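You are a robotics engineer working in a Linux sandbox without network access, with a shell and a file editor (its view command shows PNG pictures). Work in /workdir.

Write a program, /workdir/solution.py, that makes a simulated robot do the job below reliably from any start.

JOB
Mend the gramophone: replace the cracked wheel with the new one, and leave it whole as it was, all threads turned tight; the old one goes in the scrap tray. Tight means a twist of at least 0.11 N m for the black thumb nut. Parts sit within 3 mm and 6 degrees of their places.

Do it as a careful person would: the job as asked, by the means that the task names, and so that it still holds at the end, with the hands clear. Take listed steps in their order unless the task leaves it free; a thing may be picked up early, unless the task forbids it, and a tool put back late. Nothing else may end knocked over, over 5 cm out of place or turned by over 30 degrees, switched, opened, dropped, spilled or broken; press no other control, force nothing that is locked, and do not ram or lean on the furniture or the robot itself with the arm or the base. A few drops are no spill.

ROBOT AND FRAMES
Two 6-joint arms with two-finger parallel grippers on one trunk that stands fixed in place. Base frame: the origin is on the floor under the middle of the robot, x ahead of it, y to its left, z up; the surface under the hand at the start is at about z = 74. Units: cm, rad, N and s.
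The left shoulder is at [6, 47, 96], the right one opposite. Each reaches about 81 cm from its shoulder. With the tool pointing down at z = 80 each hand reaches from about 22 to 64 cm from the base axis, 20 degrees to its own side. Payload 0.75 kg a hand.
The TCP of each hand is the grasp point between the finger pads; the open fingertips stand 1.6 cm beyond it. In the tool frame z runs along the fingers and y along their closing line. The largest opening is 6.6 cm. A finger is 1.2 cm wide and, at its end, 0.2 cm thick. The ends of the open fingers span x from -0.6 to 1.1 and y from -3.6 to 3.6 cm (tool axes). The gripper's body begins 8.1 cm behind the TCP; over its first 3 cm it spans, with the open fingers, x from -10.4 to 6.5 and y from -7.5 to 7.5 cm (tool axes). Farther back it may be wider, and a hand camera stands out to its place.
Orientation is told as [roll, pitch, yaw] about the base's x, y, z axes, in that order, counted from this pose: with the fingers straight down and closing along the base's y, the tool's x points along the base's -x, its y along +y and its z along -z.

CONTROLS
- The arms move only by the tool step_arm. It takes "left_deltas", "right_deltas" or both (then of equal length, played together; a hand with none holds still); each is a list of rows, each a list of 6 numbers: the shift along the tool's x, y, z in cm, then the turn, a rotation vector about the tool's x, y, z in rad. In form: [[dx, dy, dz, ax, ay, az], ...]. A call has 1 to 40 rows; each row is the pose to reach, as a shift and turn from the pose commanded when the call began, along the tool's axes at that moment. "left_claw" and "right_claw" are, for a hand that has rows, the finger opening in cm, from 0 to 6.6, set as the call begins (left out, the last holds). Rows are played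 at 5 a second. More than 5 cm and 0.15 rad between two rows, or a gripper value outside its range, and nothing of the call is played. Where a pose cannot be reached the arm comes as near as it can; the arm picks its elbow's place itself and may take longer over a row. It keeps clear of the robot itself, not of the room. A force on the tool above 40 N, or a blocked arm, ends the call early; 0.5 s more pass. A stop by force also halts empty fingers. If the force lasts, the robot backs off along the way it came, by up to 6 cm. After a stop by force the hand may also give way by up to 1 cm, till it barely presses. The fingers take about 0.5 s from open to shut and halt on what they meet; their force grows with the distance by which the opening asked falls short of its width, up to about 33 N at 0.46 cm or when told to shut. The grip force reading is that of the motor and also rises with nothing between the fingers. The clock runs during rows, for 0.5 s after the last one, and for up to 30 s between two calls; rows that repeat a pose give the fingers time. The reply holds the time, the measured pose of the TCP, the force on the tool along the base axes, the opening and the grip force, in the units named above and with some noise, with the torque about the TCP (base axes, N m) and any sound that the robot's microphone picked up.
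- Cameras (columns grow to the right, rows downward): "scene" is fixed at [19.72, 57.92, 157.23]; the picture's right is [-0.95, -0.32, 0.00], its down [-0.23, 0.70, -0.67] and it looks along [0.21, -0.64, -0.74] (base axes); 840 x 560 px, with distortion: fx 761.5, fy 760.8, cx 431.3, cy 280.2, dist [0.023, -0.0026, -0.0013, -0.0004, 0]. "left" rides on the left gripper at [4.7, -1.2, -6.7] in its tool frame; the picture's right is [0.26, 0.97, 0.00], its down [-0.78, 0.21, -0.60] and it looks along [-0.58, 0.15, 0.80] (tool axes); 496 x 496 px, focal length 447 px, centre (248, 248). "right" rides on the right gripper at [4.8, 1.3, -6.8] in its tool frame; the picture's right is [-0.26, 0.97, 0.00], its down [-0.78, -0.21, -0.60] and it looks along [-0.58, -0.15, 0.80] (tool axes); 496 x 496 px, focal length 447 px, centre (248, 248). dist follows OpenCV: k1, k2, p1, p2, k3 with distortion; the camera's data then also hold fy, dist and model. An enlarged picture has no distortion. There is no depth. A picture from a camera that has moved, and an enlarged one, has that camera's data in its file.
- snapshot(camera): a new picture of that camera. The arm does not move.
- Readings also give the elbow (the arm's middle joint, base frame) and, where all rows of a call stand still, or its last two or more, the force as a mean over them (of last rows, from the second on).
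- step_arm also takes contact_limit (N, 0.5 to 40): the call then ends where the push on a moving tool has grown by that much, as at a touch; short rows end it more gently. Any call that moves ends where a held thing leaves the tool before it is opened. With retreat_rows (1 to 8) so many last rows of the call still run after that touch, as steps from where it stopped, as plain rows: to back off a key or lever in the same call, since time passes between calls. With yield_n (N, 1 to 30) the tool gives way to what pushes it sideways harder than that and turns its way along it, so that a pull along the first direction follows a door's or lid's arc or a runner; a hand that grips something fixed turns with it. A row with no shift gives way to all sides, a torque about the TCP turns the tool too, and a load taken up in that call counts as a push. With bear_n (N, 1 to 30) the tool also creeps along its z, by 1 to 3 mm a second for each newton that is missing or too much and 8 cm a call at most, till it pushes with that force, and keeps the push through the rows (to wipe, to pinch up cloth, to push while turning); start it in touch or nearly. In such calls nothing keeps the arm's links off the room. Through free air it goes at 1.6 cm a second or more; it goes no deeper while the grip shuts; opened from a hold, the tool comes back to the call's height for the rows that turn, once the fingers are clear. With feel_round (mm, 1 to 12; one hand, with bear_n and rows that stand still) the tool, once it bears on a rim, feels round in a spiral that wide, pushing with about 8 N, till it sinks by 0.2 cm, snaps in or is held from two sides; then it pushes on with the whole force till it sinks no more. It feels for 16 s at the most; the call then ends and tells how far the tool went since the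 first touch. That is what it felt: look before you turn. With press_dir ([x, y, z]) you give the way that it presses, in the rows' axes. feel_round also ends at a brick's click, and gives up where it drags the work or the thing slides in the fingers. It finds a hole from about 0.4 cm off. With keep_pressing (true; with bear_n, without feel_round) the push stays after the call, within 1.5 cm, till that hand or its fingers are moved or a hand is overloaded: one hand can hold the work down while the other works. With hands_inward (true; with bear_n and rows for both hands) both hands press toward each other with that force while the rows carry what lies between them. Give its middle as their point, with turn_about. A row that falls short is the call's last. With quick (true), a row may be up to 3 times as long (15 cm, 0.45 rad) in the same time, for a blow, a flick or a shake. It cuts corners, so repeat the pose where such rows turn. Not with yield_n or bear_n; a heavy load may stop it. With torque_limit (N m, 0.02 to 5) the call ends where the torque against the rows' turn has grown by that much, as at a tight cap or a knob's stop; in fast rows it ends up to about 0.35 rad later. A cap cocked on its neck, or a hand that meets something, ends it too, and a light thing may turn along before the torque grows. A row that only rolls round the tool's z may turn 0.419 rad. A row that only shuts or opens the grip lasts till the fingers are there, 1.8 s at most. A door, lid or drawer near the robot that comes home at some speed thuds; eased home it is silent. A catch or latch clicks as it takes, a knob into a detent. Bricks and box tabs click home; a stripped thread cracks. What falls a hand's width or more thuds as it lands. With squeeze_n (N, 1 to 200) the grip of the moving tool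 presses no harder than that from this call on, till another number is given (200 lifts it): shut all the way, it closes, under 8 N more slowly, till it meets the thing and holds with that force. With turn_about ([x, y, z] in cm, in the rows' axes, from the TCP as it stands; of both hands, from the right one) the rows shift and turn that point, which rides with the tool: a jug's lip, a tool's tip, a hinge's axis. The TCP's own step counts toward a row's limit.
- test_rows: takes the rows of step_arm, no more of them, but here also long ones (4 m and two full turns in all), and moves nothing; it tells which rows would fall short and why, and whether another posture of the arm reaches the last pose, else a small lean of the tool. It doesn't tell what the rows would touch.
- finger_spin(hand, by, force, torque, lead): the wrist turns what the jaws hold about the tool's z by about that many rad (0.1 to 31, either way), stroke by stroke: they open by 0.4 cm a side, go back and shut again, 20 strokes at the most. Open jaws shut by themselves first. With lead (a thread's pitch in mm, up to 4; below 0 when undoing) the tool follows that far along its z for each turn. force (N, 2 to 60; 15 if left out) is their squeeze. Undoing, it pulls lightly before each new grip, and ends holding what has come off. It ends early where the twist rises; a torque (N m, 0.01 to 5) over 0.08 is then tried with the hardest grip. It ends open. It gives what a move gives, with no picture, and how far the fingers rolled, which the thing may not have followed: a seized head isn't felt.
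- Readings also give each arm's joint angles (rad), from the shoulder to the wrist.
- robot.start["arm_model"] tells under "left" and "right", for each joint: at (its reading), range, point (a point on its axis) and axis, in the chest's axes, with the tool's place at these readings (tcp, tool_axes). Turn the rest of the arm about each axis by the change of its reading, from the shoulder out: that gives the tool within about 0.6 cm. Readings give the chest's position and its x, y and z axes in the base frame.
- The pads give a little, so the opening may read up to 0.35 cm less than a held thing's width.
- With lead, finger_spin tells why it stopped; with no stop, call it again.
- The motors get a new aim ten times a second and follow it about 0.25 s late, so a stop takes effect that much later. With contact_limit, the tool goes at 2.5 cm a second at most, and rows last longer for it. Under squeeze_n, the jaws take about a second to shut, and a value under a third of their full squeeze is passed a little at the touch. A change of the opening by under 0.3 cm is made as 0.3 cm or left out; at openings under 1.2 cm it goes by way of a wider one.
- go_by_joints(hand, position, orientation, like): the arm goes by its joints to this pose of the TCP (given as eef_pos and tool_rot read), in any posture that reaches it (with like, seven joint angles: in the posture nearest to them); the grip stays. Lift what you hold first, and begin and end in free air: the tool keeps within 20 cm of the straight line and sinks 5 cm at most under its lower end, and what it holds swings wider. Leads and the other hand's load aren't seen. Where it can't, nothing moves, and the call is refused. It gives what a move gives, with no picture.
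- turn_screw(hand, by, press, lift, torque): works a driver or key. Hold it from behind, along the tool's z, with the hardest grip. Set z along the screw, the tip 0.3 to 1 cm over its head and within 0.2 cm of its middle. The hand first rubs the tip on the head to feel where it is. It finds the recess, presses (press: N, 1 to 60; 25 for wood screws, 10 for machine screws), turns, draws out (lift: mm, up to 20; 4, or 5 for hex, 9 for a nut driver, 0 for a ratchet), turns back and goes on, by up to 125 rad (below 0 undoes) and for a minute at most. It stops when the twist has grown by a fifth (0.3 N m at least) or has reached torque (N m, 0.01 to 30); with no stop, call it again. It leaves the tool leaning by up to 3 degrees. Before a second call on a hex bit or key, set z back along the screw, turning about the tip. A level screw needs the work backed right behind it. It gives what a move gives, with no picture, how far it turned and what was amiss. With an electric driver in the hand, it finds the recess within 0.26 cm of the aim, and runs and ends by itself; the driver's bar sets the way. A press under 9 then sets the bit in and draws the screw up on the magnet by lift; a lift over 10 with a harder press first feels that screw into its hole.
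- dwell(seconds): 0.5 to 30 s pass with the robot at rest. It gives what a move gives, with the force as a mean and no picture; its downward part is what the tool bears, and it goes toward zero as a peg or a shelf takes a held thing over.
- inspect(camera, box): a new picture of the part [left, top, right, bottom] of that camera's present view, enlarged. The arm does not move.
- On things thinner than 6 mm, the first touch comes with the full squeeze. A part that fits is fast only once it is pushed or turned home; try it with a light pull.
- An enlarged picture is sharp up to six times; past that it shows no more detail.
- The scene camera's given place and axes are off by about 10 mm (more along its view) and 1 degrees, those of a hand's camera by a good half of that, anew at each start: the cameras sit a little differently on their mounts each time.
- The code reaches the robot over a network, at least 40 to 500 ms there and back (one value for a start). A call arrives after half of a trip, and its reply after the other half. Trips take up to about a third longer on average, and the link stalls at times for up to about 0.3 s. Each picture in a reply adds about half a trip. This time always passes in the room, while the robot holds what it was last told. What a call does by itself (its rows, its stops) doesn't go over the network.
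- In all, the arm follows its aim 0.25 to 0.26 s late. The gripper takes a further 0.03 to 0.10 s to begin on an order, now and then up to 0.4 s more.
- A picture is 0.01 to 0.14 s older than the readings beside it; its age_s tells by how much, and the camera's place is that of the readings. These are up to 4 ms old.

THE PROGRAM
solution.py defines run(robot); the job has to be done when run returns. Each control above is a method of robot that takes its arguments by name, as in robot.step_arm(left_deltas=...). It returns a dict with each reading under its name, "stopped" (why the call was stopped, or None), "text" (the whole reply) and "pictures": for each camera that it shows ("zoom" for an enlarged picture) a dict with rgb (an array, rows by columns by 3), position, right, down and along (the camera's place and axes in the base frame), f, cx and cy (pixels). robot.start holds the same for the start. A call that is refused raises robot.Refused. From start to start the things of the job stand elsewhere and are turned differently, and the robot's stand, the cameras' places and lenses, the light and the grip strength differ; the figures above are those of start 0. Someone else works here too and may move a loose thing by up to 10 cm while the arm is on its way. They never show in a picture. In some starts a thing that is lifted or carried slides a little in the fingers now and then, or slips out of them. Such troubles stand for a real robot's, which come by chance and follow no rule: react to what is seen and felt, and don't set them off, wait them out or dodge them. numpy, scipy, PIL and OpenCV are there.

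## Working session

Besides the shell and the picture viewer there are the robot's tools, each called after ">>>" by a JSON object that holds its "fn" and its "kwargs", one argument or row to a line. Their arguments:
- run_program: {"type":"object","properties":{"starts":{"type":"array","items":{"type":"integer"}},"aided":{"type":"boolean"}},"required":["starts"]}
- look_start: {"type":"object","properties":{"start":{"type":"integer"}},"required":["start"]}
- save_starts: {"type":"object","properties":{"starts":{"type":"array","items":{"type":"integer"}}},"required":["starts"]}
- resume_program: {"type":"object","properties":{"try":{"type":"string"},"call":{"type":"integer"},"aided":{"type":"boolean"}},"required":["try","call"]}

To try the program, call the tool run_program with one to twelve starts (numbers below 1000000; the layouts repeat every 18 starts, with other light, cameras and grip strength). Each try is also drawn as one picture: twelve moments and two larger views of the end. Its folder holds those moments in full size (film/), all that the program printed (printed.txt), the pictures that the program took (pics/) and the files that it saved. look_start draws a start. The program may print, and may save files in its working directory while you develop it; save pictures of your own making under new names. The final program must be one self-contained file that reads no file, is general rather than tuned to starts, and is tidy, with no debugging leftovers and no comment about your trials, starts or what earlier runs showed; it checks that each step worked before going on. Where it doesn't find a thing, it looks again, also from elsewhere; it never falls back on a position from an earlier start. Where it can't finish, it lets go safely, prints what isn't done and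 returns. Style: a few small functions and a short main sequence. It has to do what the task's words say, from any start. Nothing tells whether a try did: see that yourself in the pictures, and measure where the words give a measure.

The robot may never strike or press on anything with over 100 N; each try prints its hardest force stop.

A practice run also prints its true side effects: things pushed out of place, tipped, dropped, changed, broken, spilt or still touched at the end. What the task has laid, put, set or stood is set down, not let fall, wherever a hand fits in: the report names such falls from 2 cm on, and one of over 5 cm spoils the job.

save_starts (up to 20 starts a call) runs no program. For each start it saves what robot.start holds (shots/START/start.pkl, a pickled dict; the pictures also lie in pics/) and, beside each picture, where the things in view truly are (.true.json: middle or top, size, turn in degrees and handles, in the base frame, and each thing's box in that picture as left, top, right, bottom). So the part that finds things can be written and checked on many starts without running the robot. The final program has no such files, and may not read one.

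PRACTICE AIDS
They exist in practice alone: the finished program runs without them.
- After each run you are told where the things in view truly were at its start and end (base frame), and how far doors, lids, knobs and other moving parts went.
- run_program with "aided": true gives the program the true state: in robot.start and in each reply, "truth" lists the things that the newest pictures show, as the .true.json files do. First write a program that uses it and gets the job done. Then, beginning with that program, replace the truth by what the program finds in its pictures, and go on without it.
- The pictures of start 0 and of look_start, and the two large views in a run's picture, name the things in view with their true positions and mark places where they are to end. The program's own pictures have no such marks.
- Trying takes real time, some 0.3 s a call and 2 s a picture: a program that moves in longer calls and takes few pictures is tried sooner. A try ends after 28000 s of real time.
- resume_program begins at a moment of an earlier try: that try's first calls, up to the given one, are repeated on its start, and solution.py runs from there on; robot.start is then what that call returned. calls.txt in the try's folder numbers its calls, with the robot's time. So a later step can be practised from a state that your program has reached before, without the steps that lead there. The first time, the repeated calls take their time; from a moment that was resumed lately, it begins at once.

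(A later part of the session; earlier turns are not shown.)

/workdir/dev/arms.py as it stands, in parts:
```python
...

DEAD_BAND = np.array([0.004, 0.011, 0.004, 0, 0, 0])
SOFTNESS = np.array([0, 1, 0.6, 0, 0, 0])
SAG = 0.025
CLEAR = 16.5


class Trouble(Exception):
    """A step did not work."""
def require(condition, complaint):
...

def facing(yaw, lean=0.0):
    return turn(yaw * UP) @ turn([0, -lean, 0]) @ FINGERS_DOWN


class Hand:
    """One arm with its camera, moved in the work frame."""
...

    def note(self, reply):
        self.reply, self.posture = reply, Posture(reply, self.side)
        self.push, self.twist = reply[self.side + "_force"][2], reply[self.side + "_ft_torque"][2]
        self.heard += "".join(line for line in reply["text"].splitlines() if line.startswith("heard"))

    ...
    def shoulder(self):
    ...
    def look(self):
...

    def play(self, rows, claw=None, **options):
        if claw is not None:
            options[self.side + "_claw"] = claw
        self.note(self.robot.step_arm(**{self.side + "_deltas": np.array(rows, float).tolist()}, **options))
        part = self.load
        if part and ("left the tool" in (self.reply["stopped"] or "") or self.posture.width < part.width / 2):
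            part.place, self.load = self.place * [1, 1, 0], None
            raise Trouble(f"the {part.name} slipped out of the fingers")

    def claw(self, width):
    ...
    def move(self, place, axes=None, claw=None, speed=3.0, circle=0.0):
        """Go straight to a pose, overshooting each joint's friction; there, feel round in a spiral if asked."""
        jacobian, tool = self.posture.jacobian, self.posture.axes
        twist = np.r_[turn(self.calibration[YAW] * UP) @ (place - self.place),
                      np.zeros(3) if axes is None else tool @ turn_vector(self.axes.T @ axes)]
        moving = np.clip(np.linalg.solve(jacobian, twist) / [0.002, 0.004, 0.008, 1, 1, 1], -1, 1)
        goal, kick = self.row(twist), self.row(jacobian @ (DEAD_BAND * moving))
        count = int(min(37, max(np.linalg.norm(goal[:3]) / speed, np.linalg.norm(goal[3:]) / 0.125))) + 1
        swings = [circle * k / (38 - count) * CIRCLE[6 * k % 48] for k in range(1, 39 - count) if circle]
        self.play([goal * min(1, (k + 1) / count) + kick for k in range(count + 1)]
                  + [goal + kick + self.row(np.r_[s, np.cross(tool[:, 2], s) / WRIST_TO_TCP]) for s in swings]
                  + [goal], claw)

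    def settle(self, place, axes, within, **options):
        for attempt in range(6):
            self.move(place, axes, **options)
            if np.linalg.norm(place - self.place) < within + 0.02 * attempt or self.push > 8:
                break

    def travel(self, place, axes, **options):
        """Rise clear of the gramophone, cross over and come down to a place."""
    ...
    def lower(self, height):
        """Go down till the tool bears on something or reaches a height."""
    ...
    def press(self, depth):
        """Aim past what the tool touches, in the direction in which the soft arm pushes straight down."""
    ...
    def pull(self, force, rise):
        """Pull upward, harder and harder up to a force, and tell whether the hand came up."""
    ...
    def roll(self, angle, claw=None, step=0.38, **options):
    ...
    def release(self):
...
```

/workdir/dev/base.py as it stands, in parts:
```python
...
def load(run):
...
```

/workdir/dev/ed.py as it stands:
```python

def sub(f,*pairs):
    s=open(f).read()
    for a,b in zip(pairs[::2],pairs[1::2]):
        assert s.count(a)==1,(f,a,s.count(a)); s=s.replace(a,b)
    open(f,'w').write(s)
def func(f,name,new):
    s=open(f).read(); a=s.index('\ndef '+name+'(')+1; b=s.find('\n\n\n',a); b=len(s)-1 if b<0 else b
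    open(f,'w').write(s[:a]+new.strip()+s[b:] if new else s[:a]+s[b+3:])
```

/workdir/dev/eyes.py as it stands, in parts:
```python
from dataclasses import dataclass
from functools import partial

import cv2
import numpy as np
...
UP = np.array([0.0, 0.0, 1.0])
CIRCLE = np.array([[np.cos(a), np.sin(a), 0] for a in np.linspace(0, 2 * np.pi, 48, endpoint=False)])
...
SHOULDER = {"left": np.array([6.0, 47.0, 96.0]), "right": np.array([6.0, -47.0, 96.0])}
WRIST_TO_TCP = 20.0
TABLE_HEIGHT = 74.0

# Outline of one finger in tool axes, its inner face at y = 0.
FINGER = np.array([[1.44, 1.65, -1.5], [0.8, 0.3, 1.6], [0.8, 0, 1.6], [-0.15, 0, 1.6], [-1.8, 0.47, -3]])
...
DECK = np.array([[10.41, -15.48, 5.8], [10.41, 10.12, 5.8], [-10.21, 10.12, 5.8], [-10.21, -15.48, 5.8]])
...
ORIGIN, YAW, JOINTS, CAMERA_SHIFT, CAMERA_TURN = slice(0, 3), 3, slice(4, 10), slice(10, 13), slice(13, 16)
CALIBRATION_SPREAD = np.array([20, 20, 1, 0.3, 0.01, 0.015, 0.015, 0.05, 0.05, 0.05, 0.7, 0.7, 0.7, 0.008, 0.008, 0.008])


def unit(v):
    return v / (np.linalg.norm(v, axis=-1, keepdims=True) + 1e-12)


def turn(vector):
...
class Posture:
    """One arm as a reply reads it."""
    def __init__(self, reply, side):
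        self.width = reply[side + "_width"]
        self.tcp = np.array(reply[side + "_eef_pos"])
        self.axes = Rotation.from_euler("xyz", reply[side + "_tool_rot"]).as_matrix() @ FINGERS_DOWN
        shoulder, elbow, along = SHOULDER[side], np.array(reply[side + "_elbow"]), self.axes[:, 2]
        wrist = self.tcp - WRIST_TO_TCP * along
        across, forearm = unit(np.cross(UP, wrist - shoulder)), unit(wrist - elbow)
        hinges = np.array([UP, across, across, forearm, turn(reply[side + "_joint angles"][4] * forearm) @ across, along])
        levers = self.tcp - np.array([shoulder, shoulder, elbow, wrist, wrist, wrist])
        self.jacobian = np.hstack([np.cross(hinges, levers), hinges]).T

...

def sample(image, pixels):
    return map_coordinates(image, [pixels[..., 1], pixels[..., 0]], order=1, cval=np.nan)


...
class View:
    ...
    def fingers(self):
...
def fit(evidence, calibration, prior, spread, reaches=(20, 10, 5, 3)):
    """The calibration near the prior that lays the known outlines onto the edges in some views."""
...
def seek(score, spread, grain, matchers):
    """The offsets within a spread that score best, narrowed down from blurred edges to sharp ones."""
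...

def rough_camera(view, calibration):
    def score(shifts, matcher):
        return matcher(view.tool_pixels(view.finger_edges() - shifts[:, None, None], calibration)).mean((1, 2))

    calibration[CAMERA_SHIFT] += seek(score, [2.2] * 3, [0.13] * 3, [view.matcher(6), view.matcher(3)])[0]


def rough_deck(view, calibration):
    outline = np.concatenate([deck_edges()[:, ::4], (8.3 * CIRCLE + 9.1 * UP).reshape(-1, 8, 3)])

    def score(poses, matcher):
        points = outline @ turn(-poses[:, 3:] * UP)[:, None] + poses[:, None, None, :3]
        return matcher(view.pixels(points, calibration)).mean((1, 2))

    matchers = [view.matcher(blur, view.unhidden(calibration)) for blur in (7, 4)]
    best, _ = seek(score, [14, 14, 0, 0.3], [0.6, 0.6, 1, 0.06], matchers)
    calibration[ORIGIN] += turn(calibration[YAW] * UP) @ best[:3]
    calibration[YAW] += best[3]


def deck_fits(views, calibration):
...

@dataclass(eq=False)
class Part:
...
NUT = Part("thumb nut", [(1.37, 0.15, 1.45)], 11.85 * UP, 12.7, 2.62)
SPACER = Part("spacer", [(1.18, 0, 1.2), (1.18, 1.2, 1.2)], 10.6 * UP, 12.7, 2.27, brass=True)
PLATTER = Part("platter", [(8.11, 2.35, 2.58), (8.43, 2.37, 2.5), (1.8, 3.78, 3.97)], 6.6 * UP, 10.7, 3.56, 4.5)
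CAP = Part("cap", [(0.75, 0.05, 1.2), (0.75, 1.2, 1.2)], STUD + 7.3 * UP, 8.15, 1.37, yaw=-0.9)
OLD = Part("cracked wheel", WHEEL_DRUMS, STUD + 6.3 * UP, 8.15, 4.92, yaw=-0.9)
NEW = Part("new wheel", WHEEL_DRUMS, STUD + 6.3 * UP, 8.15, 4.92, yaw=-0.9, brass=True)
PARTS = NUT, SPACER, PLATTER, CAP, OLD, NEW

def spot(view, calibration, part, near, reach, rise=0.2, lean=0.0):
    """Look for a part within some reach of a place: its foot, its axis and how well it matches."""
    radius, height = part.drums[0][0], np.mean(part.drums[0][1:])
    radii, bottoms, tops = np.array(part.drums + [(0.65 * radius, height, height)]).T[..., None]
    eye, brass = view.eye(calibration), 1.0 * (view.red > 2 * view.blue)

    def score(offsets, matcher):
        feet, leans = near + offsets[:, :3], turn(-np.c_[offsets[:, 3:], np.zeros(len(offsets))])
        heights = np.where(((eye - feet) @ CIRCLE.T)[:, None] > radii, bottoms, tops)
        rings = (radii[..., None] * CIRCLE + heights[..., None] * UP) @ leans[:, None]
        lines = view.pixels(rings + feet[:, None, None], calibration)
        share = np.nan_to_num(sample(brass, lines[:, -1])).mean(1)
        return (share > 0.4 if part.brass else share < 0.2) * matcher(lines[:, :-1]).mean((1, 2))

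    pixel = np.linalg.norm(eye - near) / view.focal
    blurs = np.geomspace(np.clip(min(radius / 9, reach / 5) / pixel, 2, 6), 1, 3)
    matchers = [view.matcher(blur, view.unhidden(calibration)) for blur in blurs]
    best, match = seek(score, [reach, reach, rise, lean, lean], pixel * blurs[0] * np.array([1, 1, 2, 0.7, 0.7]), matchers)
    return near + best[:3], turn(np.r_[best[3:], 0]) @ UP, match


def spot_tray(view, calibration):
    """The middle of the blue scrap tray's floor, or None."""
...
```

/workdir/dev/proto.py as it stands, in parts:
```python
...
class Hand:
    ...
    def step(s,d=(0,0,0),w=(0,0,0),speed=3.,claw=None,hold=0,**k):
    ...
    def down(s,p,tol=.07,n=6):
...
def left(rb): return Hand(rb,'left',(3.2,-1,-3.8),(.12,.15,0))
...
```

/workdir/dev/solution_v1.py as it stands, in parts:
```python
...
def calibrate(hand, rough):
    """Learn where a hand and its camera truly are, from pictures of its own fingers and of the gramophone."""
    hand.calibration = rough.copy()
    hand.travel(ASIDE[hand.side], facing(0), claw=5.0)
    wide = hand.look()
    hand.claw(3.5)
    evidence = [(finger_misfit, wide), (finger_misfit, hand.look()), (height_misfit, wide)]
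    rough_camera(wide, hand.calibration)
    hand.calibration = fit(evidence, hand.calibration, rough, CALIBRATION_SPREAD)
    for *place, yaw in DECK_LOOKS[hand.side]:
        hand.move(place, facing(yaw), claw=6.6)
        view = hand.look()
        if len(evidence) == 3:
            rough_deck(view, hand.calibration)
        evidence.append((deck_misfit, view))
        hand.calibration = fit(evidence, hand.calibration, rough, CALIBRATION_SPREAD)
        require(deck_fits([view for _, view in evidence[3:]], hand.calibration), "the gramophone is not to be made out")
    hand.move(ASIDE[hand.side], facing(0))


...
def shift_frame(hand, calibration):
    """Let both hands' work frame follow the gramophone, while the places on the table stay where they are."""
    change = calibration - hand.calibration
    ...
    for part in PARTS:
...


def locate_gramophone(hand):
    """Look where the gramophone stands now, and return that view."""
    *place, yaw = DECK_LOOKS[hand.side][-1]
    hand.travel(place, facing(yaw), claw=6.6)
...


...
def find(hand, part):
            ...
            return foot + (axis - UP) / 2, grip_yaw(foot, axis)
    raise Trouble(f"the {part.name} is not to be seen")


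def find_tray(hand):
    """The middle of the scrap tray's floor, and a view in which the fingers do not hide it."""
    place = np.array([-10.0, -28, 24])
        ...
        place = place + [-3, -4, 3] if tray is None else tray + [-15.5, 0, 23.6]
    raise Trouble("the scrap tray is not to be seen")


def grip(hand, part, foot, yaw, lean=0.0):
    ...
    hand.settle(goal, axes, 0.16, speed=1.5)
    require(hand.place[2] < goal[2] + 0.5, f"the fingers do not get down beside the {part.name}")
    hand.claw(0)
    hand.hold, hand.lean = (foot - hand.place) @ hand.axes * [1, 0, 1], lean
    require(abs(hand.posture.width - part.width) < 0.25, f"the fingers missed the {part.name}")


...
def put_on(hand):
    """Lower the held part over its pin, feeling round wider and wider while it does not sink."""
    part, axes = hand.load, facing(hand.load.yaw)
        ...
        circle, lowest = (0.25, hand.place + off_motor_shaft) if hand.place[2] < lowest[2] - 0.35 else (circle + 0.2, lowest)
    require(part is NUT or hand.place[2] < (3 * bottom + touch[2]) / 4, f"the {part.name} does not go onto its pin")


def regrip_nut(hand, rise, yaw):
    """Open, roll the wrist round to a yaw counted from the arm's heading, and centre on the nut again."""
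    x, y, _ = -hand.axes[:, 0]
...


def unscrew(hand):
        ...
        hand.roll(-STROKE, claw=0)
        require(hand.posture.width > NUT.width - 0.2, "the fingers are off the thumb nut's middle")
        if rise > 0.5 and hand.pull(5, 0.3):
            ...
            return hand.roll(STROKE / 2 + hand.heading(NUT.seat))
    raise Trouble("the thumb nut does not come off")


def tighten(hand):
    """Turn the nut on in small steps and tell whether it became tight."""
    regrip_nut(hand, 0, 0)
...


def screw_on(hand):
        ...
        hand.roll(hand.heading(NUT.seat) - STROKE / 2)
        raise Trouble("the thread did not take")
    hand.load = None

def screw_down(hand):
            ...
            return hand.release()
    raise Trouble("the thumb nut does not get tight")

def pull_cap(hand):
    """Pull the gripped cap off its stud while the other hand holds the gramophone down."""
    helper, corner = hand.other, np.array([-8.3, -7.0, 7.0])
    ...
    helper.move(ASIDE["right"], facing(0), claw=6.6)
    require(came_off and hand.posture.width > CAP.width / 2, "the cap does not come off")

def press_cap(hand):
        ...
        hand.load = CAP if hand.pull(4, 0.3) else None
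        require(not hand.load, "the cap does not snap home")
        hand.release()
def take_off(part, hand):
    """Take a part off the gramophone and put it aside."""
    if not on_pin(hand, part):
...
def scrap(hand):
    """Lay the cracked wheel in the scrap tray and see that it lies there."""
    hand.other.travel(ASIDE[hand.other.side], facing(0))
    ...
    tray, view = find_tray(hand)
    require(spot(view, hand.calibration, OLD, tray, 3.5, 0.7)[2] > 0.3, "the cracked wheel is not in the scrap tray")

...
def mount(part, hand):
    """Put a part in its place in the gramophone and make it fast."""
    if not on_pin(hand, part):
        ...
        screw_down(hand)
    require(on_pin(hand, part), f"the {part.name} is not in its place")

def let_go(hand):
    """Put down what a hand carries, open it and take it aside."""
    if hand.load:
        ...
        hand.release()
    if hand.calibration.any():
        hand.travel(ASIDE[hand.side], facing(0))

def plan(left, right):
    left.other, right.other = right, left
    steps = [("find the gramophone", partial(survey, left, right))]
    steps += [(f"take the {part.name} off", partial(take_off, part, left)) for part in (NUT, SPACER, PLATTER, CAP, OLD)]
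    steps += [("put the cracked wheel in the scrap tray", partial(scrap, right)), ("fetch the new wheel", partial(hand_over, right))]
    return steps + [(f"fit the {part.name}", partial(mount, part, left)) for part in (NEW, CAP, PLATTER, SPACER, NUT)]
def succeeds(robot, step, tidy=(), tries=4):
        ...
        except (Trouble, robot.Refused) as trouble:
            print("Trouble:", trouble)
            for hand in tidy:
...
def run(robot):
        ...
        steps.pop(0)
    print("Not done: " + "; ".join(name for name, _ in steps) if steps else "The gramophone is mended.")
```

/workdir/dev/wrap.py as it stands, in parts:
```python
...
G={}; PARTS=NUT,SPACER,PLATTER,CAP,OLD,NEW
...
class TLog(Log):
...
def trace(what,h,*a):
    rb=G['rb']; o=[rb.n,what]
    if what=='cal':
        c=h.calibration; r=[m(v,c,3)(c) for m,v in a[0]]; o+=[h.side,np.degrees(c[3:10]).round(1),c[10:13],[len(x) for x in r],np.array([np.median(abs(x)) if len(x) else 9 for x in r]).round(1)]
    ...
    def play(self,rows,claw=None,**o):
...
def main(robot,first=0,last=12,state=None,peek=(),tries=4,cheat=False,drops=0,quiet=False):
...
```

View /workdir/pics/m.png

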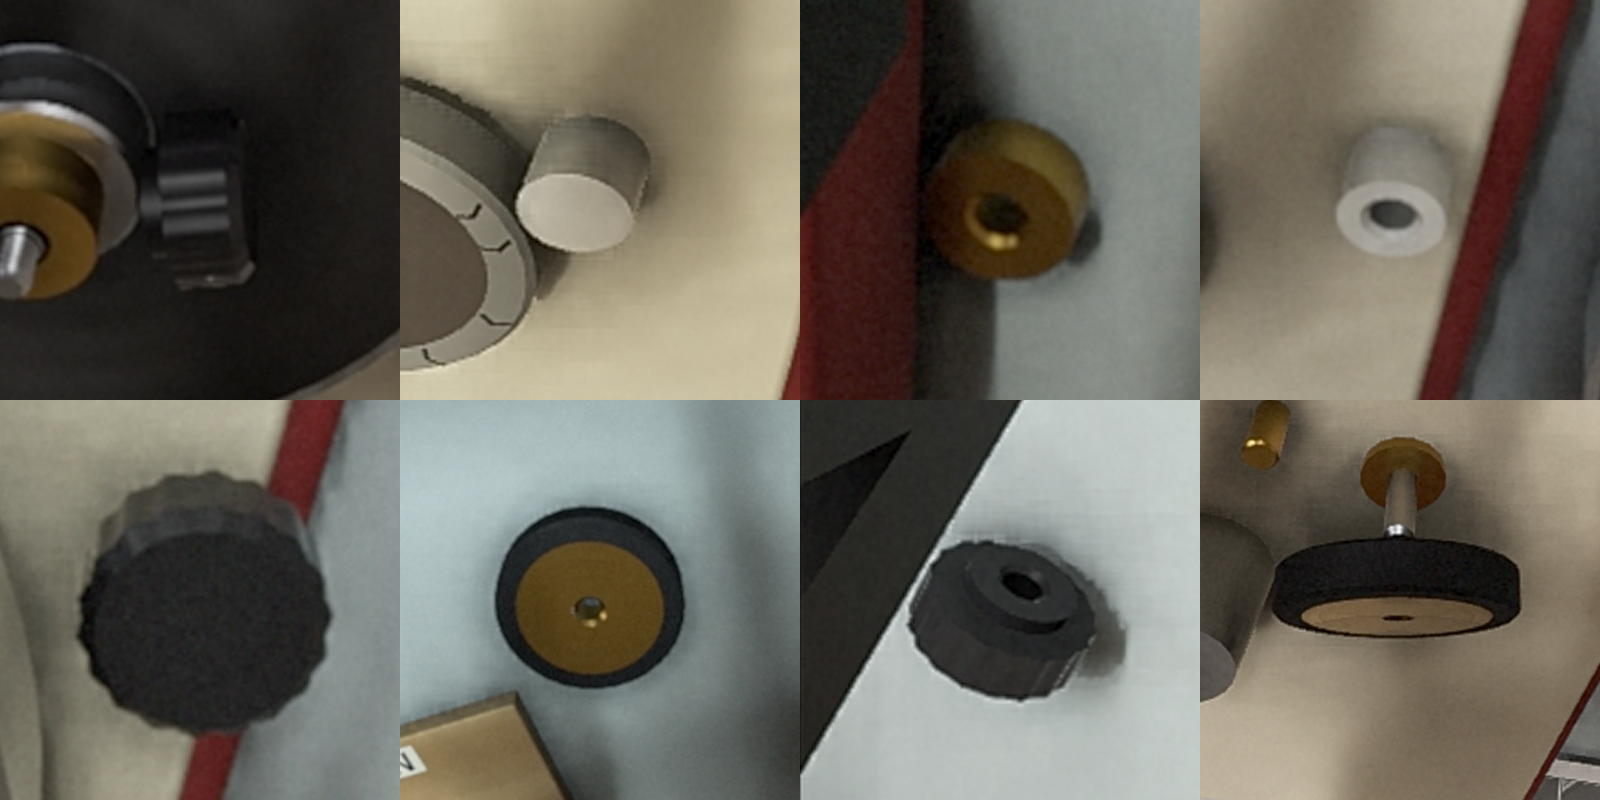

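```bash
cd /workdir/dev; mkdir -p v1; cp eyes.py arms.py job.py v1/; python - <<'E'
from ed import *
sub('eyes.py',
'from functools import partial\n','from functools import partial\nfrom itertools import cycle\n',
'CALIBRATION_SPREAD = np.array([20, 20, 1, 0.3, 0.01, 0.015, 0.015, 0.05, 0.05, 0.05, 0.7, 0.7, 0.7, 0.008, 0.008, 0.008])',
'CALIBRATION_SPREAD = np.r_[20, 20, 1, 0.3, 0.01, 0.015, 0.015, [0.05] * 3, [0.7] * 3, [0.008] * 3]',
'''        hinges = np.array([UP, across, across, forearm, turn(reply[side + "_joint angles"][4] * forearm) @ across, along])
''','''        wrist_hinge = turn(reply[side + "_joint angles"][4] * forearm) @ across
        hinges = np.array([UP, across, across, forearm, wrist_hinge, along])
''',
'''def sample(image''','''# Seeing


def sample(image''',
'''def rough_camera(view, calibration):
''','''def rough_camera(view, calibration):
    """Shift the camera in a calibration to where the fingers are seen from."""
''',
'''def rough_deck(view, calibration):
''','''def rough_deck(view, calibration):
    """Shift the work frame in a calibration to where the deck and the platter are seen."""
''',
'''    best, match = seek(score, [reach, reach, rise, lean, lean], pixel * blurs[0] * np.array([1, 1, 2, 0.7, 0.7]), matchers)
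''','''    grain = pixel * blurs[0] * np.array([1, 1, 2, 0.7, 0.7])
    best, match = seek(score, [reach, reach, rise, tilt, tilt], grain, matchers)
''','def spot(view, calibration, part, near, reach, rise=0.2, lean=0.0):','def spot(view, calibration, part, near, reach, rise, tilt=0.0):',
'feet, leans = near','feet, tilts = near','@ leans[:, None]','@ tilts[:, None]')
s=open('eyes.py').read()
a=s.index('@dataclass'); b=s.index('def spot(view'); parts=s[a:b]; s=s[:a]+s[b:]
s=s.replace('def unit(v):',parts+'def unit(v):')
open('eyes.py','w').write(s)
sub('arms.py','''DEAD_BAND = np.array([0.004, 0.011, 0.004, 0, 0, 0])
SOFTNESS = np.array([0, 1, 0.6, 0, 0, 0])
SAG = 0.025
CLEAR = 16.5
''','''# Moving

DEAD_BAND = np.array([0.004, 0.011, 0.004, 0, 0, 0])  # rad by which friction holds each joint back
SOFTNESS = np.array([0, 1, 0.6, 0, 0, 0])  # how the joints share in giving way to an upward push
SAG = 0.025  # rad by which the tool hangs below its command
CLEAR = 16.5  # the height at which the TCP passes over the gramophone
''','''def facing(yaw, lean=0.0):
''','''def facing(yaw, lean=0.0):
    """The axes of a tool that points down, or down and ahead by a lean."""
''','''    def note(self, reply):
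        self.reply, self.posture = reply, Posture(reply, self.side)
''','''    def note(self, reply):
        self.stopped, self.posture = reply.get("stopped") or "", Posture(reply, self.side)
        trace("reply", self, reply)
''','("left the tool" in (self.reply["stopped"] or "") or','("left the tool" in self.stopped or',
'''    def play(self, rows, claw=None, **options):
''','''    def play(self, rows, claw=None, **options):
        """Play some rows and check that the load is still in the fingers."""
''','''    def settle(self, place, axes, within, **options):
''','''    def settle(self, place, axes, within, **options):
        """Move and correct till the tool is within some distance of a place or bears on something."""
''','''        swings = [circle * k / (38 - count) * CIRCLE[6 * k % 48] for k in range(1, 39 - count) if circle]
''','''        swings = [circle * k / (38 - count) * CIRCLE[6 * k % 48] for k in range(1, 39 - count)] if circle else []
''')
E
cat > job.py <<'E'
from arms import *

# Finding things

# Places and yaws from which each hand sees the deck's edges.
DECK_LOOKS = {
    "left": [(-13, 0, 28, 0), (-9, 8, 26, -0.8), (-6, 12, 24, 0), (-4, 0, 21, 0), (-3, 4, 21, -1.5),
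             (0, 13, 25, -1.55)],
    "right": [(-17, -25, 23, 0.9), (-22, -18, 22, 0.5), (-14, -32, 18, 1), (-14, -23, 22, 1.4)]}
# Middles of the patches of table and gramophone that each hand searches for a loose part.
SEARCH = {
    "left": [(-13, 28, 0), (0, 22, 0), (-15, 10, 0), (-15, -8, 0), (0, 34, 0), (-4, 2, 6), (-4, 2, 7.3), (-4, 2, 9.1)],
    "right": [(-9, -26, 0.5), (-15, -18, 0), (-2, -36, 0), (-14, -38, 0), (-2, -26, 0.4)]}
# Where each hand waits, out of the other's way.
ASIDE = {"left": np.array([-12, 22, 17.5]), "right": np.array([-14, -36, 17.5])}


def step_aside(hand):
    hand.travel(ASIDE[hand.side], facing(0))


def calibrate(hand, rough):
    """Learn where a hand and its camera truly are, from pictures of its own fingers and of the gramophone."""
    hand.calibration = rough.copy()
    hand.travel(ASIDE[hand.side], facing(0), claw=5.0)
    wide = hand.look()
    hand.claw(3.5)
    evidence, views = [(finger_misfit, wide), (finger_misfit, hand.look()), (height_misfit, wide)], []
    rough_camera(wide, hand.calibration)
    hand.calibration = fit(evidence, hand.calibration, rough, CALIBRATION_SPREAD)
    for *place, yaw in DECK_LOOKS[hand.side]:
        hand.move(place, facing(yaw), claw=OPEN)
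        views.append(hand.look())
        if len(views) == 1:
            rough_deck(views[0], hand.calibration)
        evidence.append((deck_misfit, views[-1]))
        hand.calibration = fit(evidence, hand.calibration, rough, CALIBRATION_SPREAD)
        require(deck_fits(views, hand.calibration), "the gramophone is not to be made out")
    trace("cal", hand, evidence)
    step_aside(hand)


def choose_parkings(right):
    """Parts wait left of the case; the wheels change hands in front of it, where both arms reach."""
    front = -15.2
    handover = front, right.shoulder[1] + min(52, np.sqrt(max(58 ** 2 - (front - right.shoulder[0]) ** 2, 0)))
    for part, parking in zip(PARTS, ((-12.5, 31), (-12.5, 24.5), (2, 22.5), (-13.5, 18), handover, handover)):
        part.place = part.parking = np.r_[parking, 0]
    NEW.place = np.array(SEARCH["right"][0])


def survey(left, right, lookouts):
    """Find the gramophone, roughly from the next lookout high over the table and then exactly with each hand."""
    for hand, lookout in (right, [28, -26, 105]), (left, next(lookouts)):
        hand.calibration = np.zeros(len(CALIBRATION_SPREAD))
        hand.move(lookout, facing(0), claw=OPEN)
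    rough = left.calibration.copy()
    rough[ORIGIN] = left.place[0] + 19, left.place[1] + 1, TABLE_HEIGHT
    rough_deck(left.look(), rough)
    calibrate(left, rough)
    rough[[0, 1, YAW]] = left.calibration[[0, 1, YAW]]
    calibrate(right, rough)
    choose_parkings(right)


def shift_frame(hand, calibration):
    """Let both hands' work frame follow the gramophone, while the places on the table stay where they are."""
    change = calibration - hand.calibration
    shift, swing = change[ORIGIN] @ turn(calibration[YAW] * UP), turn(change[YAW] * UP)
    for part in PARTS:
        part.place, part.parking = part.place @ swing - shift, part.parking @ swing - shift
    hand.calibration, hand.other.calibration = calibration, hand.other.calibration + change


def locate_gramophone(hand):
    """Look where the gramophone stands now, and return that view."""
    only_on_the_table = np.r_[5, 5, 1e-6, 0.3, [1e-6] * 12]
    for *place, yaw in DECK_LOOKS[hand.side][-1], DECK_LOOKS[hand.side][0]:
        hand.travel(place, facing(yaw), claw=OPEN)
        view, guess = hand.look(), hand.calibration.copy()
        for _ in range(2):
            calibration = fit([(deck_misfit, view)], guess, guess, only_on_the_table)
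            if deck_fits([view], calibration):
                trace("deck", hand, calibration[:4] - hand.calibration[:4])
                shift_frame(hand, calibration)
                return view
            rough_deck(view, guess)
    raise Trouble("the gramophone is not to be made out")


def on_pin(hand, part):
    """Look whether a part is in its place in the gramophone."""
    view = locate_gramophone(hand)
    trace("find", hand, part, view, *spot(view, hand.calibration, part, part.seat + 0.15 * UP, 0.3, 0.55))
    return spot(view, hand.calibration, part, part.seat + 0.15 * UP, 0.3, 0.55)[2] > 0.3


def look_for(hand, part, near, reach, yaw=0.0):
    """A part's foot and axis, seen from afar for a wide reach and else from close by; None if it is not there."""
    back, height = (6, 13) if reach > 2 or part is PLATTER else (2, 7)
    place = near + facing(yaw) @ [back, 0, -height - 8 * (part is PLATTER)]
    (hand.travel if reach > 2 else hand.move)(place, facing(yaw), claw=OPEN)
    if hand.side == "right":  # a wheel may lie on the spares board or lean on its edge
        rise, tilt = 0.7, 0.4
    else:
        rise, tilt = 0.04 * part.width if np.linalg.norm(near - part.place) < 1 else 0.5, 0.0
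    view = hand.look()
    foot, axis, match = spot(view, hand.calibration, part, near, reach, rise, tilt)
    trace("find", hand, part, view, foot, axis, match)
    return (foot, axis) if match > 0.4 and (gap_to_case(foot) < 0.5) == (foot[2] > 3) else None


def gap_to_case(place):
    return np.linalg.norm((np.clip(place, DECK.min(0), DECK.max(0)) - place)[:2])


def grip_yaw(part, foot, axis):
    """The hand faces a part's tilt or what stands next to it, so that the fingers come down where there is room."""
    neighbours = [other.place - foot for other in PARTS if other is not part
                  and np.linalg.norm(other.place - foot) < other.drums[0][0] + part.width / 2 + 2.7]
    if axis[2] < 0.988:
        ahead = axis
    elif foot[2] > 3:
        ahead = part.seat - foot
    elif abs(foot[0]) < 12.5 and gap_to_case(foot) < (5 if neighbours else 8.7):
        ahead = (0, 1) if abs(foot[1] - DECK[:, 1].mean()) > 12.8 else (1, 0)
    else:
        ahead = neighbours[0] if neighbours else (1, 0)
    return (np.arctan2(ahead[1], ahead[0]) + 2.1) % np.pi - 2.1


def find(hand, part):
    """Look for a loose part where it was, then elsewhere; return its foot and the yaw to grip it at."""
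    elsewhere = sorted(np.array(SEARCH[hand.side]), key=lambda patch: np.linalg.norm((patch - part.place)[:2]))
    for near in part.place, *elsewhere:
        rough = look_for(hand, part, near, 12)
        exact = rough and look_for(hand, part, np.r_[rough[0][:2], near[2]], 1.5, grip_yaw(part, *rough))
        if exact:
            foot, axis = exact
            return foot + (axis - UP) / 2, grip_yaw(part, foot, axis)
    raise Trouble(f"the {part.name} is not to be seen")


def find_tray(hand):
    """The middle of the scrap tray's floor, and a view in which the fingers do not hide it."""
    place, sight = np.array([-10.0, -28, 24]), np.array([15.5, 0, -23.6])
    for _ in range(5):
        hand.travel(place, facing(0), claw=OPEN)
        view = hand.look()
        tray = spot_tray(view, hand.calibration)
        trace("tray", hand, tray)
        if tray is not None and all(abs(tray - hand.place - sight) < [6, 2.5, 6]):
            return tray, view
        place = place + [-3, -4, 3] if tray is None else tray - sight
    raise Trouble("the scrap tray is not to be seen")


# Handling parts


def grip(hand, part, foot, yaw, lean=0.0):
    """Shut the fingers on a part and check their opening."""
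    axes = facing(yaw, lean)
    goal = foot + (part.grip - FINGERTIP) * UP - axes @ [0.2 + lean, 0, FINGERTIP]
    hand.settle(goal + 2.3 * UP, axes, 0.35, claw=min(OPEN, part.width + 1.6))
    hand.settle(goal, axes, 0.16, speed=1.5)
    require(hand.place[2] < goal[2] + 0.5, f"the fingers do not get down beside the {part.name}")
    hand.claw(0)
    hand.hold, hand.lean = (foot - hand.place) @ hand.axes * [1, 0, 1], lean
    trace("take", hand, part, foot, hand.hold)
    require(abs(hand.posture.width - part.width) < 0.25, f"the fingers missed the {part.name}")


def pick_up(hand, part, lean=0.0):
    """Find a loose part and take hold of it, leaning away from the case if it lies at a wall."""
    foot, yaw = find(hand, part)
    grip(hand, part, foot, yaw, 0.4 if foot[2] < 3 and gap_to_case(foot) < 4 - part.width / 3 else lean)
    hand.load = part


def set_down(hand, foot):
    """Carry the held part to a place, lower it till it stands and let go."""
    part, axes = hand.load, facing(0, hand.lean)
    goal = foot - axes @ hand.hold
    hand.travel(goal + 1.5 * UP, axes)
    hand.settle(goal + 1.0 * UP, axes, 0.6)
    hand.lower(goal[2] - 0.6)
    trace("down", hand, part, foot, hand.hold)
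    part.place = hand.place + hand.axes @ hand.hold
    hand.release()


def put_on(hand):
    """Lower the held part over its pin, feeling round wider and wider while it does not sink."""
    part, axes = hand.load, facing(hand.load.yaw)
    home = part.seat - axes @ hand.hold
    touch = home + (part.entry - part.seat[2]) * UP
    bottom, widest = (touch[2] - 0.15, 0.7) if part is NUT else (home[2] + 0.35, 1.1)
    hand.travel(touch + 1.5 * UP, axes)
    hand.settle(touch + 0.3 * UP, axes, 0.13, speed=1)
    trace("over", hand, part, part.seat, hand.hold)
    circle, lowest, off_motor_shaft = 0.4, touch, [0, 0.2 * (part is NEW), 0]
    while circle < widest and hand.place[2] > bottom:
        height = max(hand.place[2] - 0.9 * (hand.push < 3), bottom - 0.35)
        hand.move(np.r_[lowest[:2], height], axes, speed=0.4, circle=circle)
        trace("probe", hand, part, part.seat, hand.hold, touch[2] - hand.place[2])
        if hand.place[2] < lowest[2] - 0.35:
            circle, lowest = 0.25, hand.place + off_motor_shaft
        else:
            circle += 0.2
    require(part is NUT or hand.place[2] < (3 * bottom + touch[2]) / 4, f"the {part.name} does not go onto its pin")


# The thumb nut

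STROKE = 5.7  # rad that the wrist rolls with one grip
RISE_PER_STROKE = 0.1 * STROKE / (2 * np.pi)
TIGHT = 0.28  # N m as read: the 0.11 that is asked, the wrist's own friction and a margin


def regrip_nut(hand, rise, yaw):
    """Open, roll the wrist round to a yaw counted from the arm's heading, and centre on the nut again."""
    x, y, _ = -hand.axes[:, 0]
    heading = hand.heading(NUT.seat)
    hand.roll((np.arctan2(y, x) - heading + np.pi) % (2 * np.pi) - np.pi - yaw, claw=4.4)
    axes = facing(heading + yaw)
    hand.settle(NUT.seat + rise * UP - axes @ [0.1, 0, NUT.grip], axes, 0.18)


def unscrew(hand):
    """Undo the nut stroke by stroke till a light pull lifts it off."""
    hand.travel(NUT.seat + 4.5 * UP, facing(hand.heading(NUT.seat)), claw=4.4)
    regrip_nut(hand, 2.3, -STROKE / 2)
    for rise in np.minimum(np.arange(12) * RISE_PER_STROKE, 0.65):
        regrip_nut(hand, rise, -STROKE / 2)
        hand.hold, hand.lean = (NUT.seat + rise * UP - hand.place) @ hand.axes * [1, 0, 1], 0.0
        hand.roll(-STROKE, claw=0)
        trace("stroke", hand, NUT, NUT.seat, hand.hold)
        require(hand.posture.width > NUT.width - 0.2, "the fingers are off the thumb nut's middle")
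        if rise > 0.5 and hand.pull(5, 0.3):
            hand.load = NUT
            hand.move(hand.place + 2 * UP)
            hand.roll(STROKE / 2 + hand.heading(NUT.seat))
            return
    raise Trouble("the thumb nut does not come off")


def start_thread(hand):
    """Give the held nut half a turn on the spindle and try it with a light pull."""
    angle = STROKE / 2 - hand.heading(NUT.seat)
    hand.lower(hand.place[2] - 0.4)
    hand.roll(angle, step=0.22, torque_limit=0.15)
    trace("stroke", hand, NUT, NUT.seat, hand.hold)
    if hand.pull(5, 0.3):
        hand.roll(-angle)
        raise Trouble("the thread did not take")
    hand.load = None


def tighten(hand):
    """Turn the nut on in small steps and tell whether it became tight."""
    regrip_nut(hand, 0, 0)
    for _ in range(16):
        hand.roll(0.05, claw=0)
        trace("tight", hand, NUT, NUT.seat, np.array([0.1, 0, NUT.grip]))
        if hand.twist > 1.25 * TIGHT:
            break
    return hand.twist > TIGHT


def screw_down(hand):
    """Do the nut up stroke by stroke till the twist rises, and tighten it."""
    for rise in np.maximum(0.6 - np.arange(12) * RISE_PER_STROKE, 0):
        regrip_nut(hand, rise, STROKE / 2)
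        hand.roll(STROKE, claw=0, step=0.22, torque_limit=0.15)
        trace("stroke", hand, NUT, NUT.seat, np.array([0.1, 0, NUT.grip]))
        require(hand.posture.width > NUT.width - 0.2, "the fingers are off the thumb nut's middle")
        if hand.stopped and tighten(hand):
            print(f"The thumb nut is tight: the wrist reads {hand.twist} N m.")
            hand.release()
            return
    raise Trouble("the thumb nut does not get tight")


# The wheel's cap


def pull_cap(hand):
    """Pull the gripped cap off its stud while the other hand holds the gramophone down."""
    helper, corner = hand.other, np.array([-8.3, -7.0, 7.0])
    lean = np.interp(np.linalg.norm((corner - helper.shoulder)[:2]), [58, 70], [0.6, 0.8])  # keeps the wrist bent
    axes = facing(helper.heading(corner), lean) @ turn(-np.pi / 2 * UP)
    ready = corner + 2 * UP - 15 * axes[:, 2]
    helper.move(ready, axes, claw=0)
    helper.settle(corner + 1.5 * UP, axes, 0.3)
    helper.move(corner, axes, speed=0.7)
    depth = 0
    while helper.push < 20 and depth < 6:
        helper.press(1.0)
        depth += 1
    trace("hold", helper, depth)
    came_off = helper.push > 10 and hand.pull(34, 0.8)
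    helper.press(-depth - 1)
    helper.move(ready, axes)
    helper.move(ASIDE[helper.side], facing(0), claw=OPEN)
    require(came_off and hand.posture.width > CAP.width / 2, "the cap does not come off")


def press_cap(hand):
    """Press the cap home with the shut fingertips; if no snap is heard, try it with a light pull."""
    axes = facing(CAP.yaw)
    top = CAP.seat + 1.45 * UP - axes @ [0.32, 0, FINGERTIP]
    hand.claw(0)
    hand.settle(top + 0.4 * UP, axes, 0.13, speed=1)
    hand.move(top - 0.3 * UP, axes, speed=0.4)
    depth = 0
    while hand.push < 31 and depth < 5 and "snap" not in hand.heard:
        hand.press(0.6)
        depth += 0.6
        trace("press", hand, CAP, CAP.seat, np.array([0.32, 0, 2.8]))
    hand.press(-depth - 1)
    hand.move(hand.place + 3 * UP, axes)
    if "snap" not in hand.heard:
        grip(hand, CAP, CAP.seat, CAP.yaw)
        hand.load = CAP if hand.pull(4, 0.3) else None
        require(not hand.load, "the cap does not snap home")
        hand.release()


# The job


def take_off(hand, part):
    """Take a part off the gramophone and put it aside."""
    if not on_pin(hand, part):
        pick_up(hand, part)
    elif part is NUT:
        unscrew(hand)
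    else:
        hand.travel(part.seat + (part.grip + 3) * UP, facing(part.yaw))
        grip(hand, part, part.seat, part.yaw)
        if part is CAP:
            pull_cap(hand)
        hand.load = part
        hand.move(np.r_[hand.place[:2], part.entry + part.grip + 2], speed=1.2)
    set_down(hand, part.parking)


def scrap_old_wheel(hand):
    """Lay the cracked wheel in the scrap tray and see that it lies there."""
    step_aside(hand.other)
    tray, _ = find_tray(hand)
    pick_up(hand, OLD, lean=0.4)  # a leaning hand reaches farther
    set_down(hand, tray)
    tray, view = find_tray(hand)
    trace("find", hand, OLD, view, *spot(view, hand.calibration, OLD, tray, 3.5, 0.7))
    require(spot(view, hand.calibration, OLD, tray, 3.5, 0.7)[2] > 0.3, "the cracked wheel is not in the scrap tray")


def fetch_new_wheel(hand):
    """Bring the new wheel within reach of the other hand."""
    pick_up(hand, NEW)
    set_down(hand, NEW.parking)
    NEW.place[2] = 0
    step_aside(hand)


def mount(hand, part):
    """Put a part in its place in the gramophone and make it fast."""
    if not on_pin(hand, part):
        pick_up(hand, part)
        if hand.lean:
            set_down(hand, part.parking)
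            pick_up(hand, part)
        hand.heard = ""
        put_on(hand)
        if part is NUT:
            start_thread(hand)
        else:
            hand.release()
    elif part in (CAP, NUT):
        hand.travel(part.seat + 6 * UP, facing(part.yaw))
    if part is CAP and "snap" not in hand.heard:
        press_cap(hand)
    if part is NUT:
        screw_down(hand)
    require(on_pin(hand, part), f"the {part.name} is not in its place")


def let_go(hand):
    """Put down what a hand carries, open it and take it aside."""
    if hand.load:
        set_down(hand, hand.load.parking)
    elif hand.place[2] < CLEAR - 1:
        hand.release()
    if NEW.parking is not None:
        step_aside(hand)


def plan(left, right):
    """The steps of the job in their order, each with its name."""
    left.other, right.other = right, left
    lookouts = cycle([(28, 14, 108), (30, 24, 108), (28, 6, 106), (36, 16, 104)])
    return [("find the gramophone", partial(survey, left, right, lookouts)),
            *((f"take the {p.name} off", partial(take_off, left, p)) for p in (NUT, SPACER, PLATTER, CAP, OLD)),
            ("put the cracked wheel in the scrap tray", partial(scrap_old_wheel, right)),
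            ("fetch the new wheel", partial(fetch_new_wheel, right)),
            *((f"fit the {p.name}", partial(mount, left, p)) for p in (NEW, CAP, PLATTER, SPACER, NUT))]


def succeeds(robot, step, hands=(), tries=4):
    """Try a step till it works, letting go with the hands after each trouble."""
    for _ in range(tries):
        try:
            step()
            return True
        except (Trouble, robot.Refused) as trouble:
            print("Trouble:", trouble)
            for hand in hands:
                succeeds(robot, partial(let_go, hand), tries=2)
    return False


def run(robot):
    hands = Hand(robot, "left"), Hand(robot, "right")
    steps = plan(*hands) + [("take the hands clear", partial(step_aside, hands[0]))]
    while steps and succeeds(robot, steps[0][1], hands):
        steps.pop(0)
    print("Not done: " + "; ".join(name for name, _ in steps) if steps else "The gramophone is mended.")
E
python - <<'E'
from ed import *
sub('eyes.py','''WRIST_TO_TCP = 20.0
''','''WRIST_TO_TCP = 20.0
FINGERTIP = 1.6
OPEN = 6.6
''')
sub('job.py','''    if NEW.parking is not None:
''','''    if hand.calibration.any():
''')
sub('wrap.py',"""    rb=G['rb']; o=[rb.n,what]
""","""    if what=='reply': h.reply=a[0]; return
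    rb=G['rb']; o=[rb.n,what]
""")
E
python build.py; python - <<'E'
from job import *
import pickle,glob
np.set_printoptions(precision=1,suppress=True)
class H: side='right'; shoulder=Hand.shoulder
for d in sorted(glob.glob('../runs/028_*')+glob.glob('../runs/033_*')):
    D=pickle.load(open(d+'/state.pkl','rb'))
    if 1 in D: h=H(); h.calibration=D[1]['cal'][1]; choose_parkings(h); print(D[1]['parts'][4][1],OLD.parking,end=' | ')
E
```

```text
822 lines; long: []
[-15.2 -12.2   0. ] [-15.2 -12.    0. ] | [-15.2 -13.3   0. ] [-15.2 -14.7   0. ] | [-15.2  -9.9   0. ] [-15.2 -10.8   0. ] | [-15.2  -4.7   0. ] [-15.2  -5.6   0. ] | [-15.2 -11.7   0. ] [-15.2 -11.4   0. ] | [-15.2  -5.    0. ] [-15.2  -5.9   0. ] | [-15.2  -5.3   0. ] [-15.2  -5.9   0. ] | [-15.2 -11.9   0. ] [-15.2 -11.4   0. ] | [-15.2  -4.9   0. ] [-15.2  -5.8   0. ] | [-15.2  -6.6   0. ] [-15.2  -6.7   0. ] | [-15.2  -8.8   0. ] [-15.2 -10.4   0. ] | [-15.2  -6.3   0. ] [-15.2  -5.4   0. ] | [-15.2 -14.6   0. ] [-15.2 -15.6   0. ] | [-15.2  -5.2   0. ] [-15.2  -5.9   0. ] | [-15.2  -4.6   0. ] [-15.2  -5.9   0. ] | 
```

```bash
cd /workdir; cat > solution.py <<'E'
import sys; sys.path.insert(0,'/workdir/dev')
import wrap
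CASES={'033_start117':(195,4,4),'033_start118':(109,2,2),'033_start120':(91,1,1)}
def run(robot):
    def when(r): return float(open(f'/workdir/runs/{r}/calls.txt').read().splitlines()[CASES[r][0]-1].split()[1])
    r=min(CASES,key=lambda r:abs(when(r)-robot.start['t']))
    wrap.main(robot,first=CASES[r][1],last=CASES[r][2],state=r,peek=('over',),tries=2)
E
for a in 117:195 118:109 120:91; do sed -n ${a#*:}p runs/033_start${a%:*}/calls.txt; done
```

```text
195 360.2 s step_arm
109 218.6 s step_arm
91 158.1 s step_arm
```

>>> {"fn": "resume_program", "kwargs": {
  "try": "033_start117",
  "call": 195,
  "aided": true
}}

```text
start 117: the program ran to its end; ended at 426 s after 40 calls; force stops 0; side effects: none; picture: runs/034_start117/film.png
truly, at the start (base frame, cm): new wheel middle [31.2, -22.4, 75.4], turned 111.0 degrees; gramophone platter middle [43.5, 10.5, 82.6], turned -90.0 degrees; brass spacer middle [43.5, 10.5, 85.2], turned -90.0 degrees; black thumb nut middle [43.5, 10.5, 86.7], turned -90.0 degrees; scrap tray inside top [49.2, -16.8, 74.4], turned -100.0 degrees; red portable gramophone middle [43.5, 8.0, 80.4], turned -90.0 degrees; spares board middle [34.9, -22.3, 74.4], turned -79.0 degrees; gramophone leaflet middle [67.4, 6.1, 87.3], turned -89.0 degrees; scrap tray middle [49.2, -16.8, 75.5], turned -100.0 degrees
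truly, at the end (base frame, cm): new wheel middle [31.2, -22.4, 75.4], turned 111.0 degrees; gramophone platter middle [45.1, 32.9, 76.0], turned -90.0 degrees; white retaining cap middle [29.6, 28.8, 74.6], turned -16.0 degrees; cracked wheel middle [39.7, 14.4, 80.8], turned -90.0 degrees; scrap tray inside top [49.2, -16.8, 74.4], turned -100.0 degrees; spares board middle [34.9, -22.3, 74.4], turned -79.0 degrees; red portable gramophone middle [43.5, 8.0, 80.4], turned -90.0 degrees; scrap tray middle [49.2, -16.8, 75.5], turned -100.0 degrees; gramophone leaflet middle [67.4, 6.1, 87.3], turned -89.0 degrees
end 40 426.1
```

>>> {"fn": "resume_program", "kwargs": {
  "try": "033_start118",
  "call": 109,
  "aided": true
}}

```text
start 118: the program ran to its end; ended at 284 s after 36 calls; force stops 0; side effects: none; picture: runs/035_start118/film.png
truly, at the start (base frame, cm): new wheel middle [39.7, -23.0, 75.4], turned 73.0 degrees; gramophone platter middle [48.5, 10.5, 82.6], turned -90.0 degrees; brass spacer middle [48.5, 10.5, 85.2], turned -90.0 degrees; black thumb nut middle [48.5, 10.5, 86.7], turned -90.0 degrees; scrap tray inside top [53.4, -21.7, 74.4], turned -94.0 degrees; spares board middle [39.5, -18.4, 74.4], turned -116.0 degrees; red portable gramophone middle [48.5, 8.0, 80.4], turned -90.0 degrees; scrap tray middle [53.4, -21.7, 75.5], turned -94.0 degrees
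truly, at the end (base frame, cm): new wheel middle [39.7, -23.0, 75.4], turned 73.0 degrees; gramophone platter middle [48.5, 10.5, 82.6], turned -90.0 degrees; brass spacer middle [36.2, 35.2, 74.6], turned 1.0 degrees; scrap tray inside top [53.4, -21.7, 74.4], turned -94.0 degrees; spares board middle [39.5, -18.4, 74.4], turned -116.0 degrees; scrap tray middle [53.4, -21.7, 75.5], turned -94.0 degrees; red portable gramophone middle [48.5, 8.0, 80.4], turned -90.0 degrees; light tent light switch middle [44.4, -54.0, 84.3], turned to -10.0 degrees (shut -10.0, open 10.0)
truly, parts that move: light tent light switch turns from -10 (shut) to 10 (open) degrees: -10 at the start, -10 to -10 on the way, -10 at the end
end 36 284.2
```

>>> {"fn": "resume_program", "kwargs": {
  "try": "033_start120",
  "call": 91,
  "aided": true
}}

```text
start 120: the program ran to its end; ended at 223 s after 46 calls; force stops 0; side effects: none; picture: runs/036_start120/film.png
truly, at the start (base frame, cm): new wheel middle [34.2, -11.2, 75.2], turned -18.0 degrees; gramophone platter middle [43.5, 10.5, 82.6], turned -90.0 degrees; brass spacer middle [43.5, 10.5, 85.2], turned -90.0 degrees; black thumb nut middle [43.5, 10.5, 86.7], turned -90.0 degrees; scrap tray inside top [48.4, -18.4, 74.4], turned -100.0 degrees; red portable gramophone middle [43.5, 8.0, 80.4], turned -90.0 degrees; spares board middle [33.5, -17.0, 74.4], turned -89.0 degrees; scrap tray middle [48.4, -18.4, 75.5], turned -100.0 degrees; gramophone leaflet middle [69.7, 14.5, 87.3], turned -100.0 degrees
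truly, at the end (base frame, cm): new wheel middle [34.2, -11.2, 75.2], turned -18.0 degrees; gramophone platter middle [43.5, 10.5, 82.6], turned -90.0 degrees; brass spacer middle [43.5, 10.5, 85.2], turned -90.0 degrees; black thumb nut middle [30.3, 41.4, 74.8], turned -15.0 degrees; scrap tray inside top [48.4, -18.4, 74.4], turned -100.0 degrees; spares board middle [33.5, -17.0, 74.4], turned -89.0 degrees; small yellow t-shirt middle [51.0, 54.2, 77.0], its own corners (two of the hem, then the upper outer ends) [[45.6, 52.6, 74.1], [46.9, 58.8, 74.1], [49.2, 63.7, 74.1], [55.5, 52.4, 74.1]], the middle of its top edge [49.8, 59.3, 77.3], 21% lying open; scrap tray middle [48.4, -18.4, 75.5], turned -100.0 degrees; red portable gramophone middle [43.5, 8.0, 80.4], turned -90.0 degrees
end 46 223.0
```

```bash
cd /workdir; cat > solution.py <<'E'
import sys; sys.path.insert(0,'/workdir/dev')
import wrap
def run(robot): wrap.main(robot,peek=('over',),tries=3)
E
```

```text
(no output)
```

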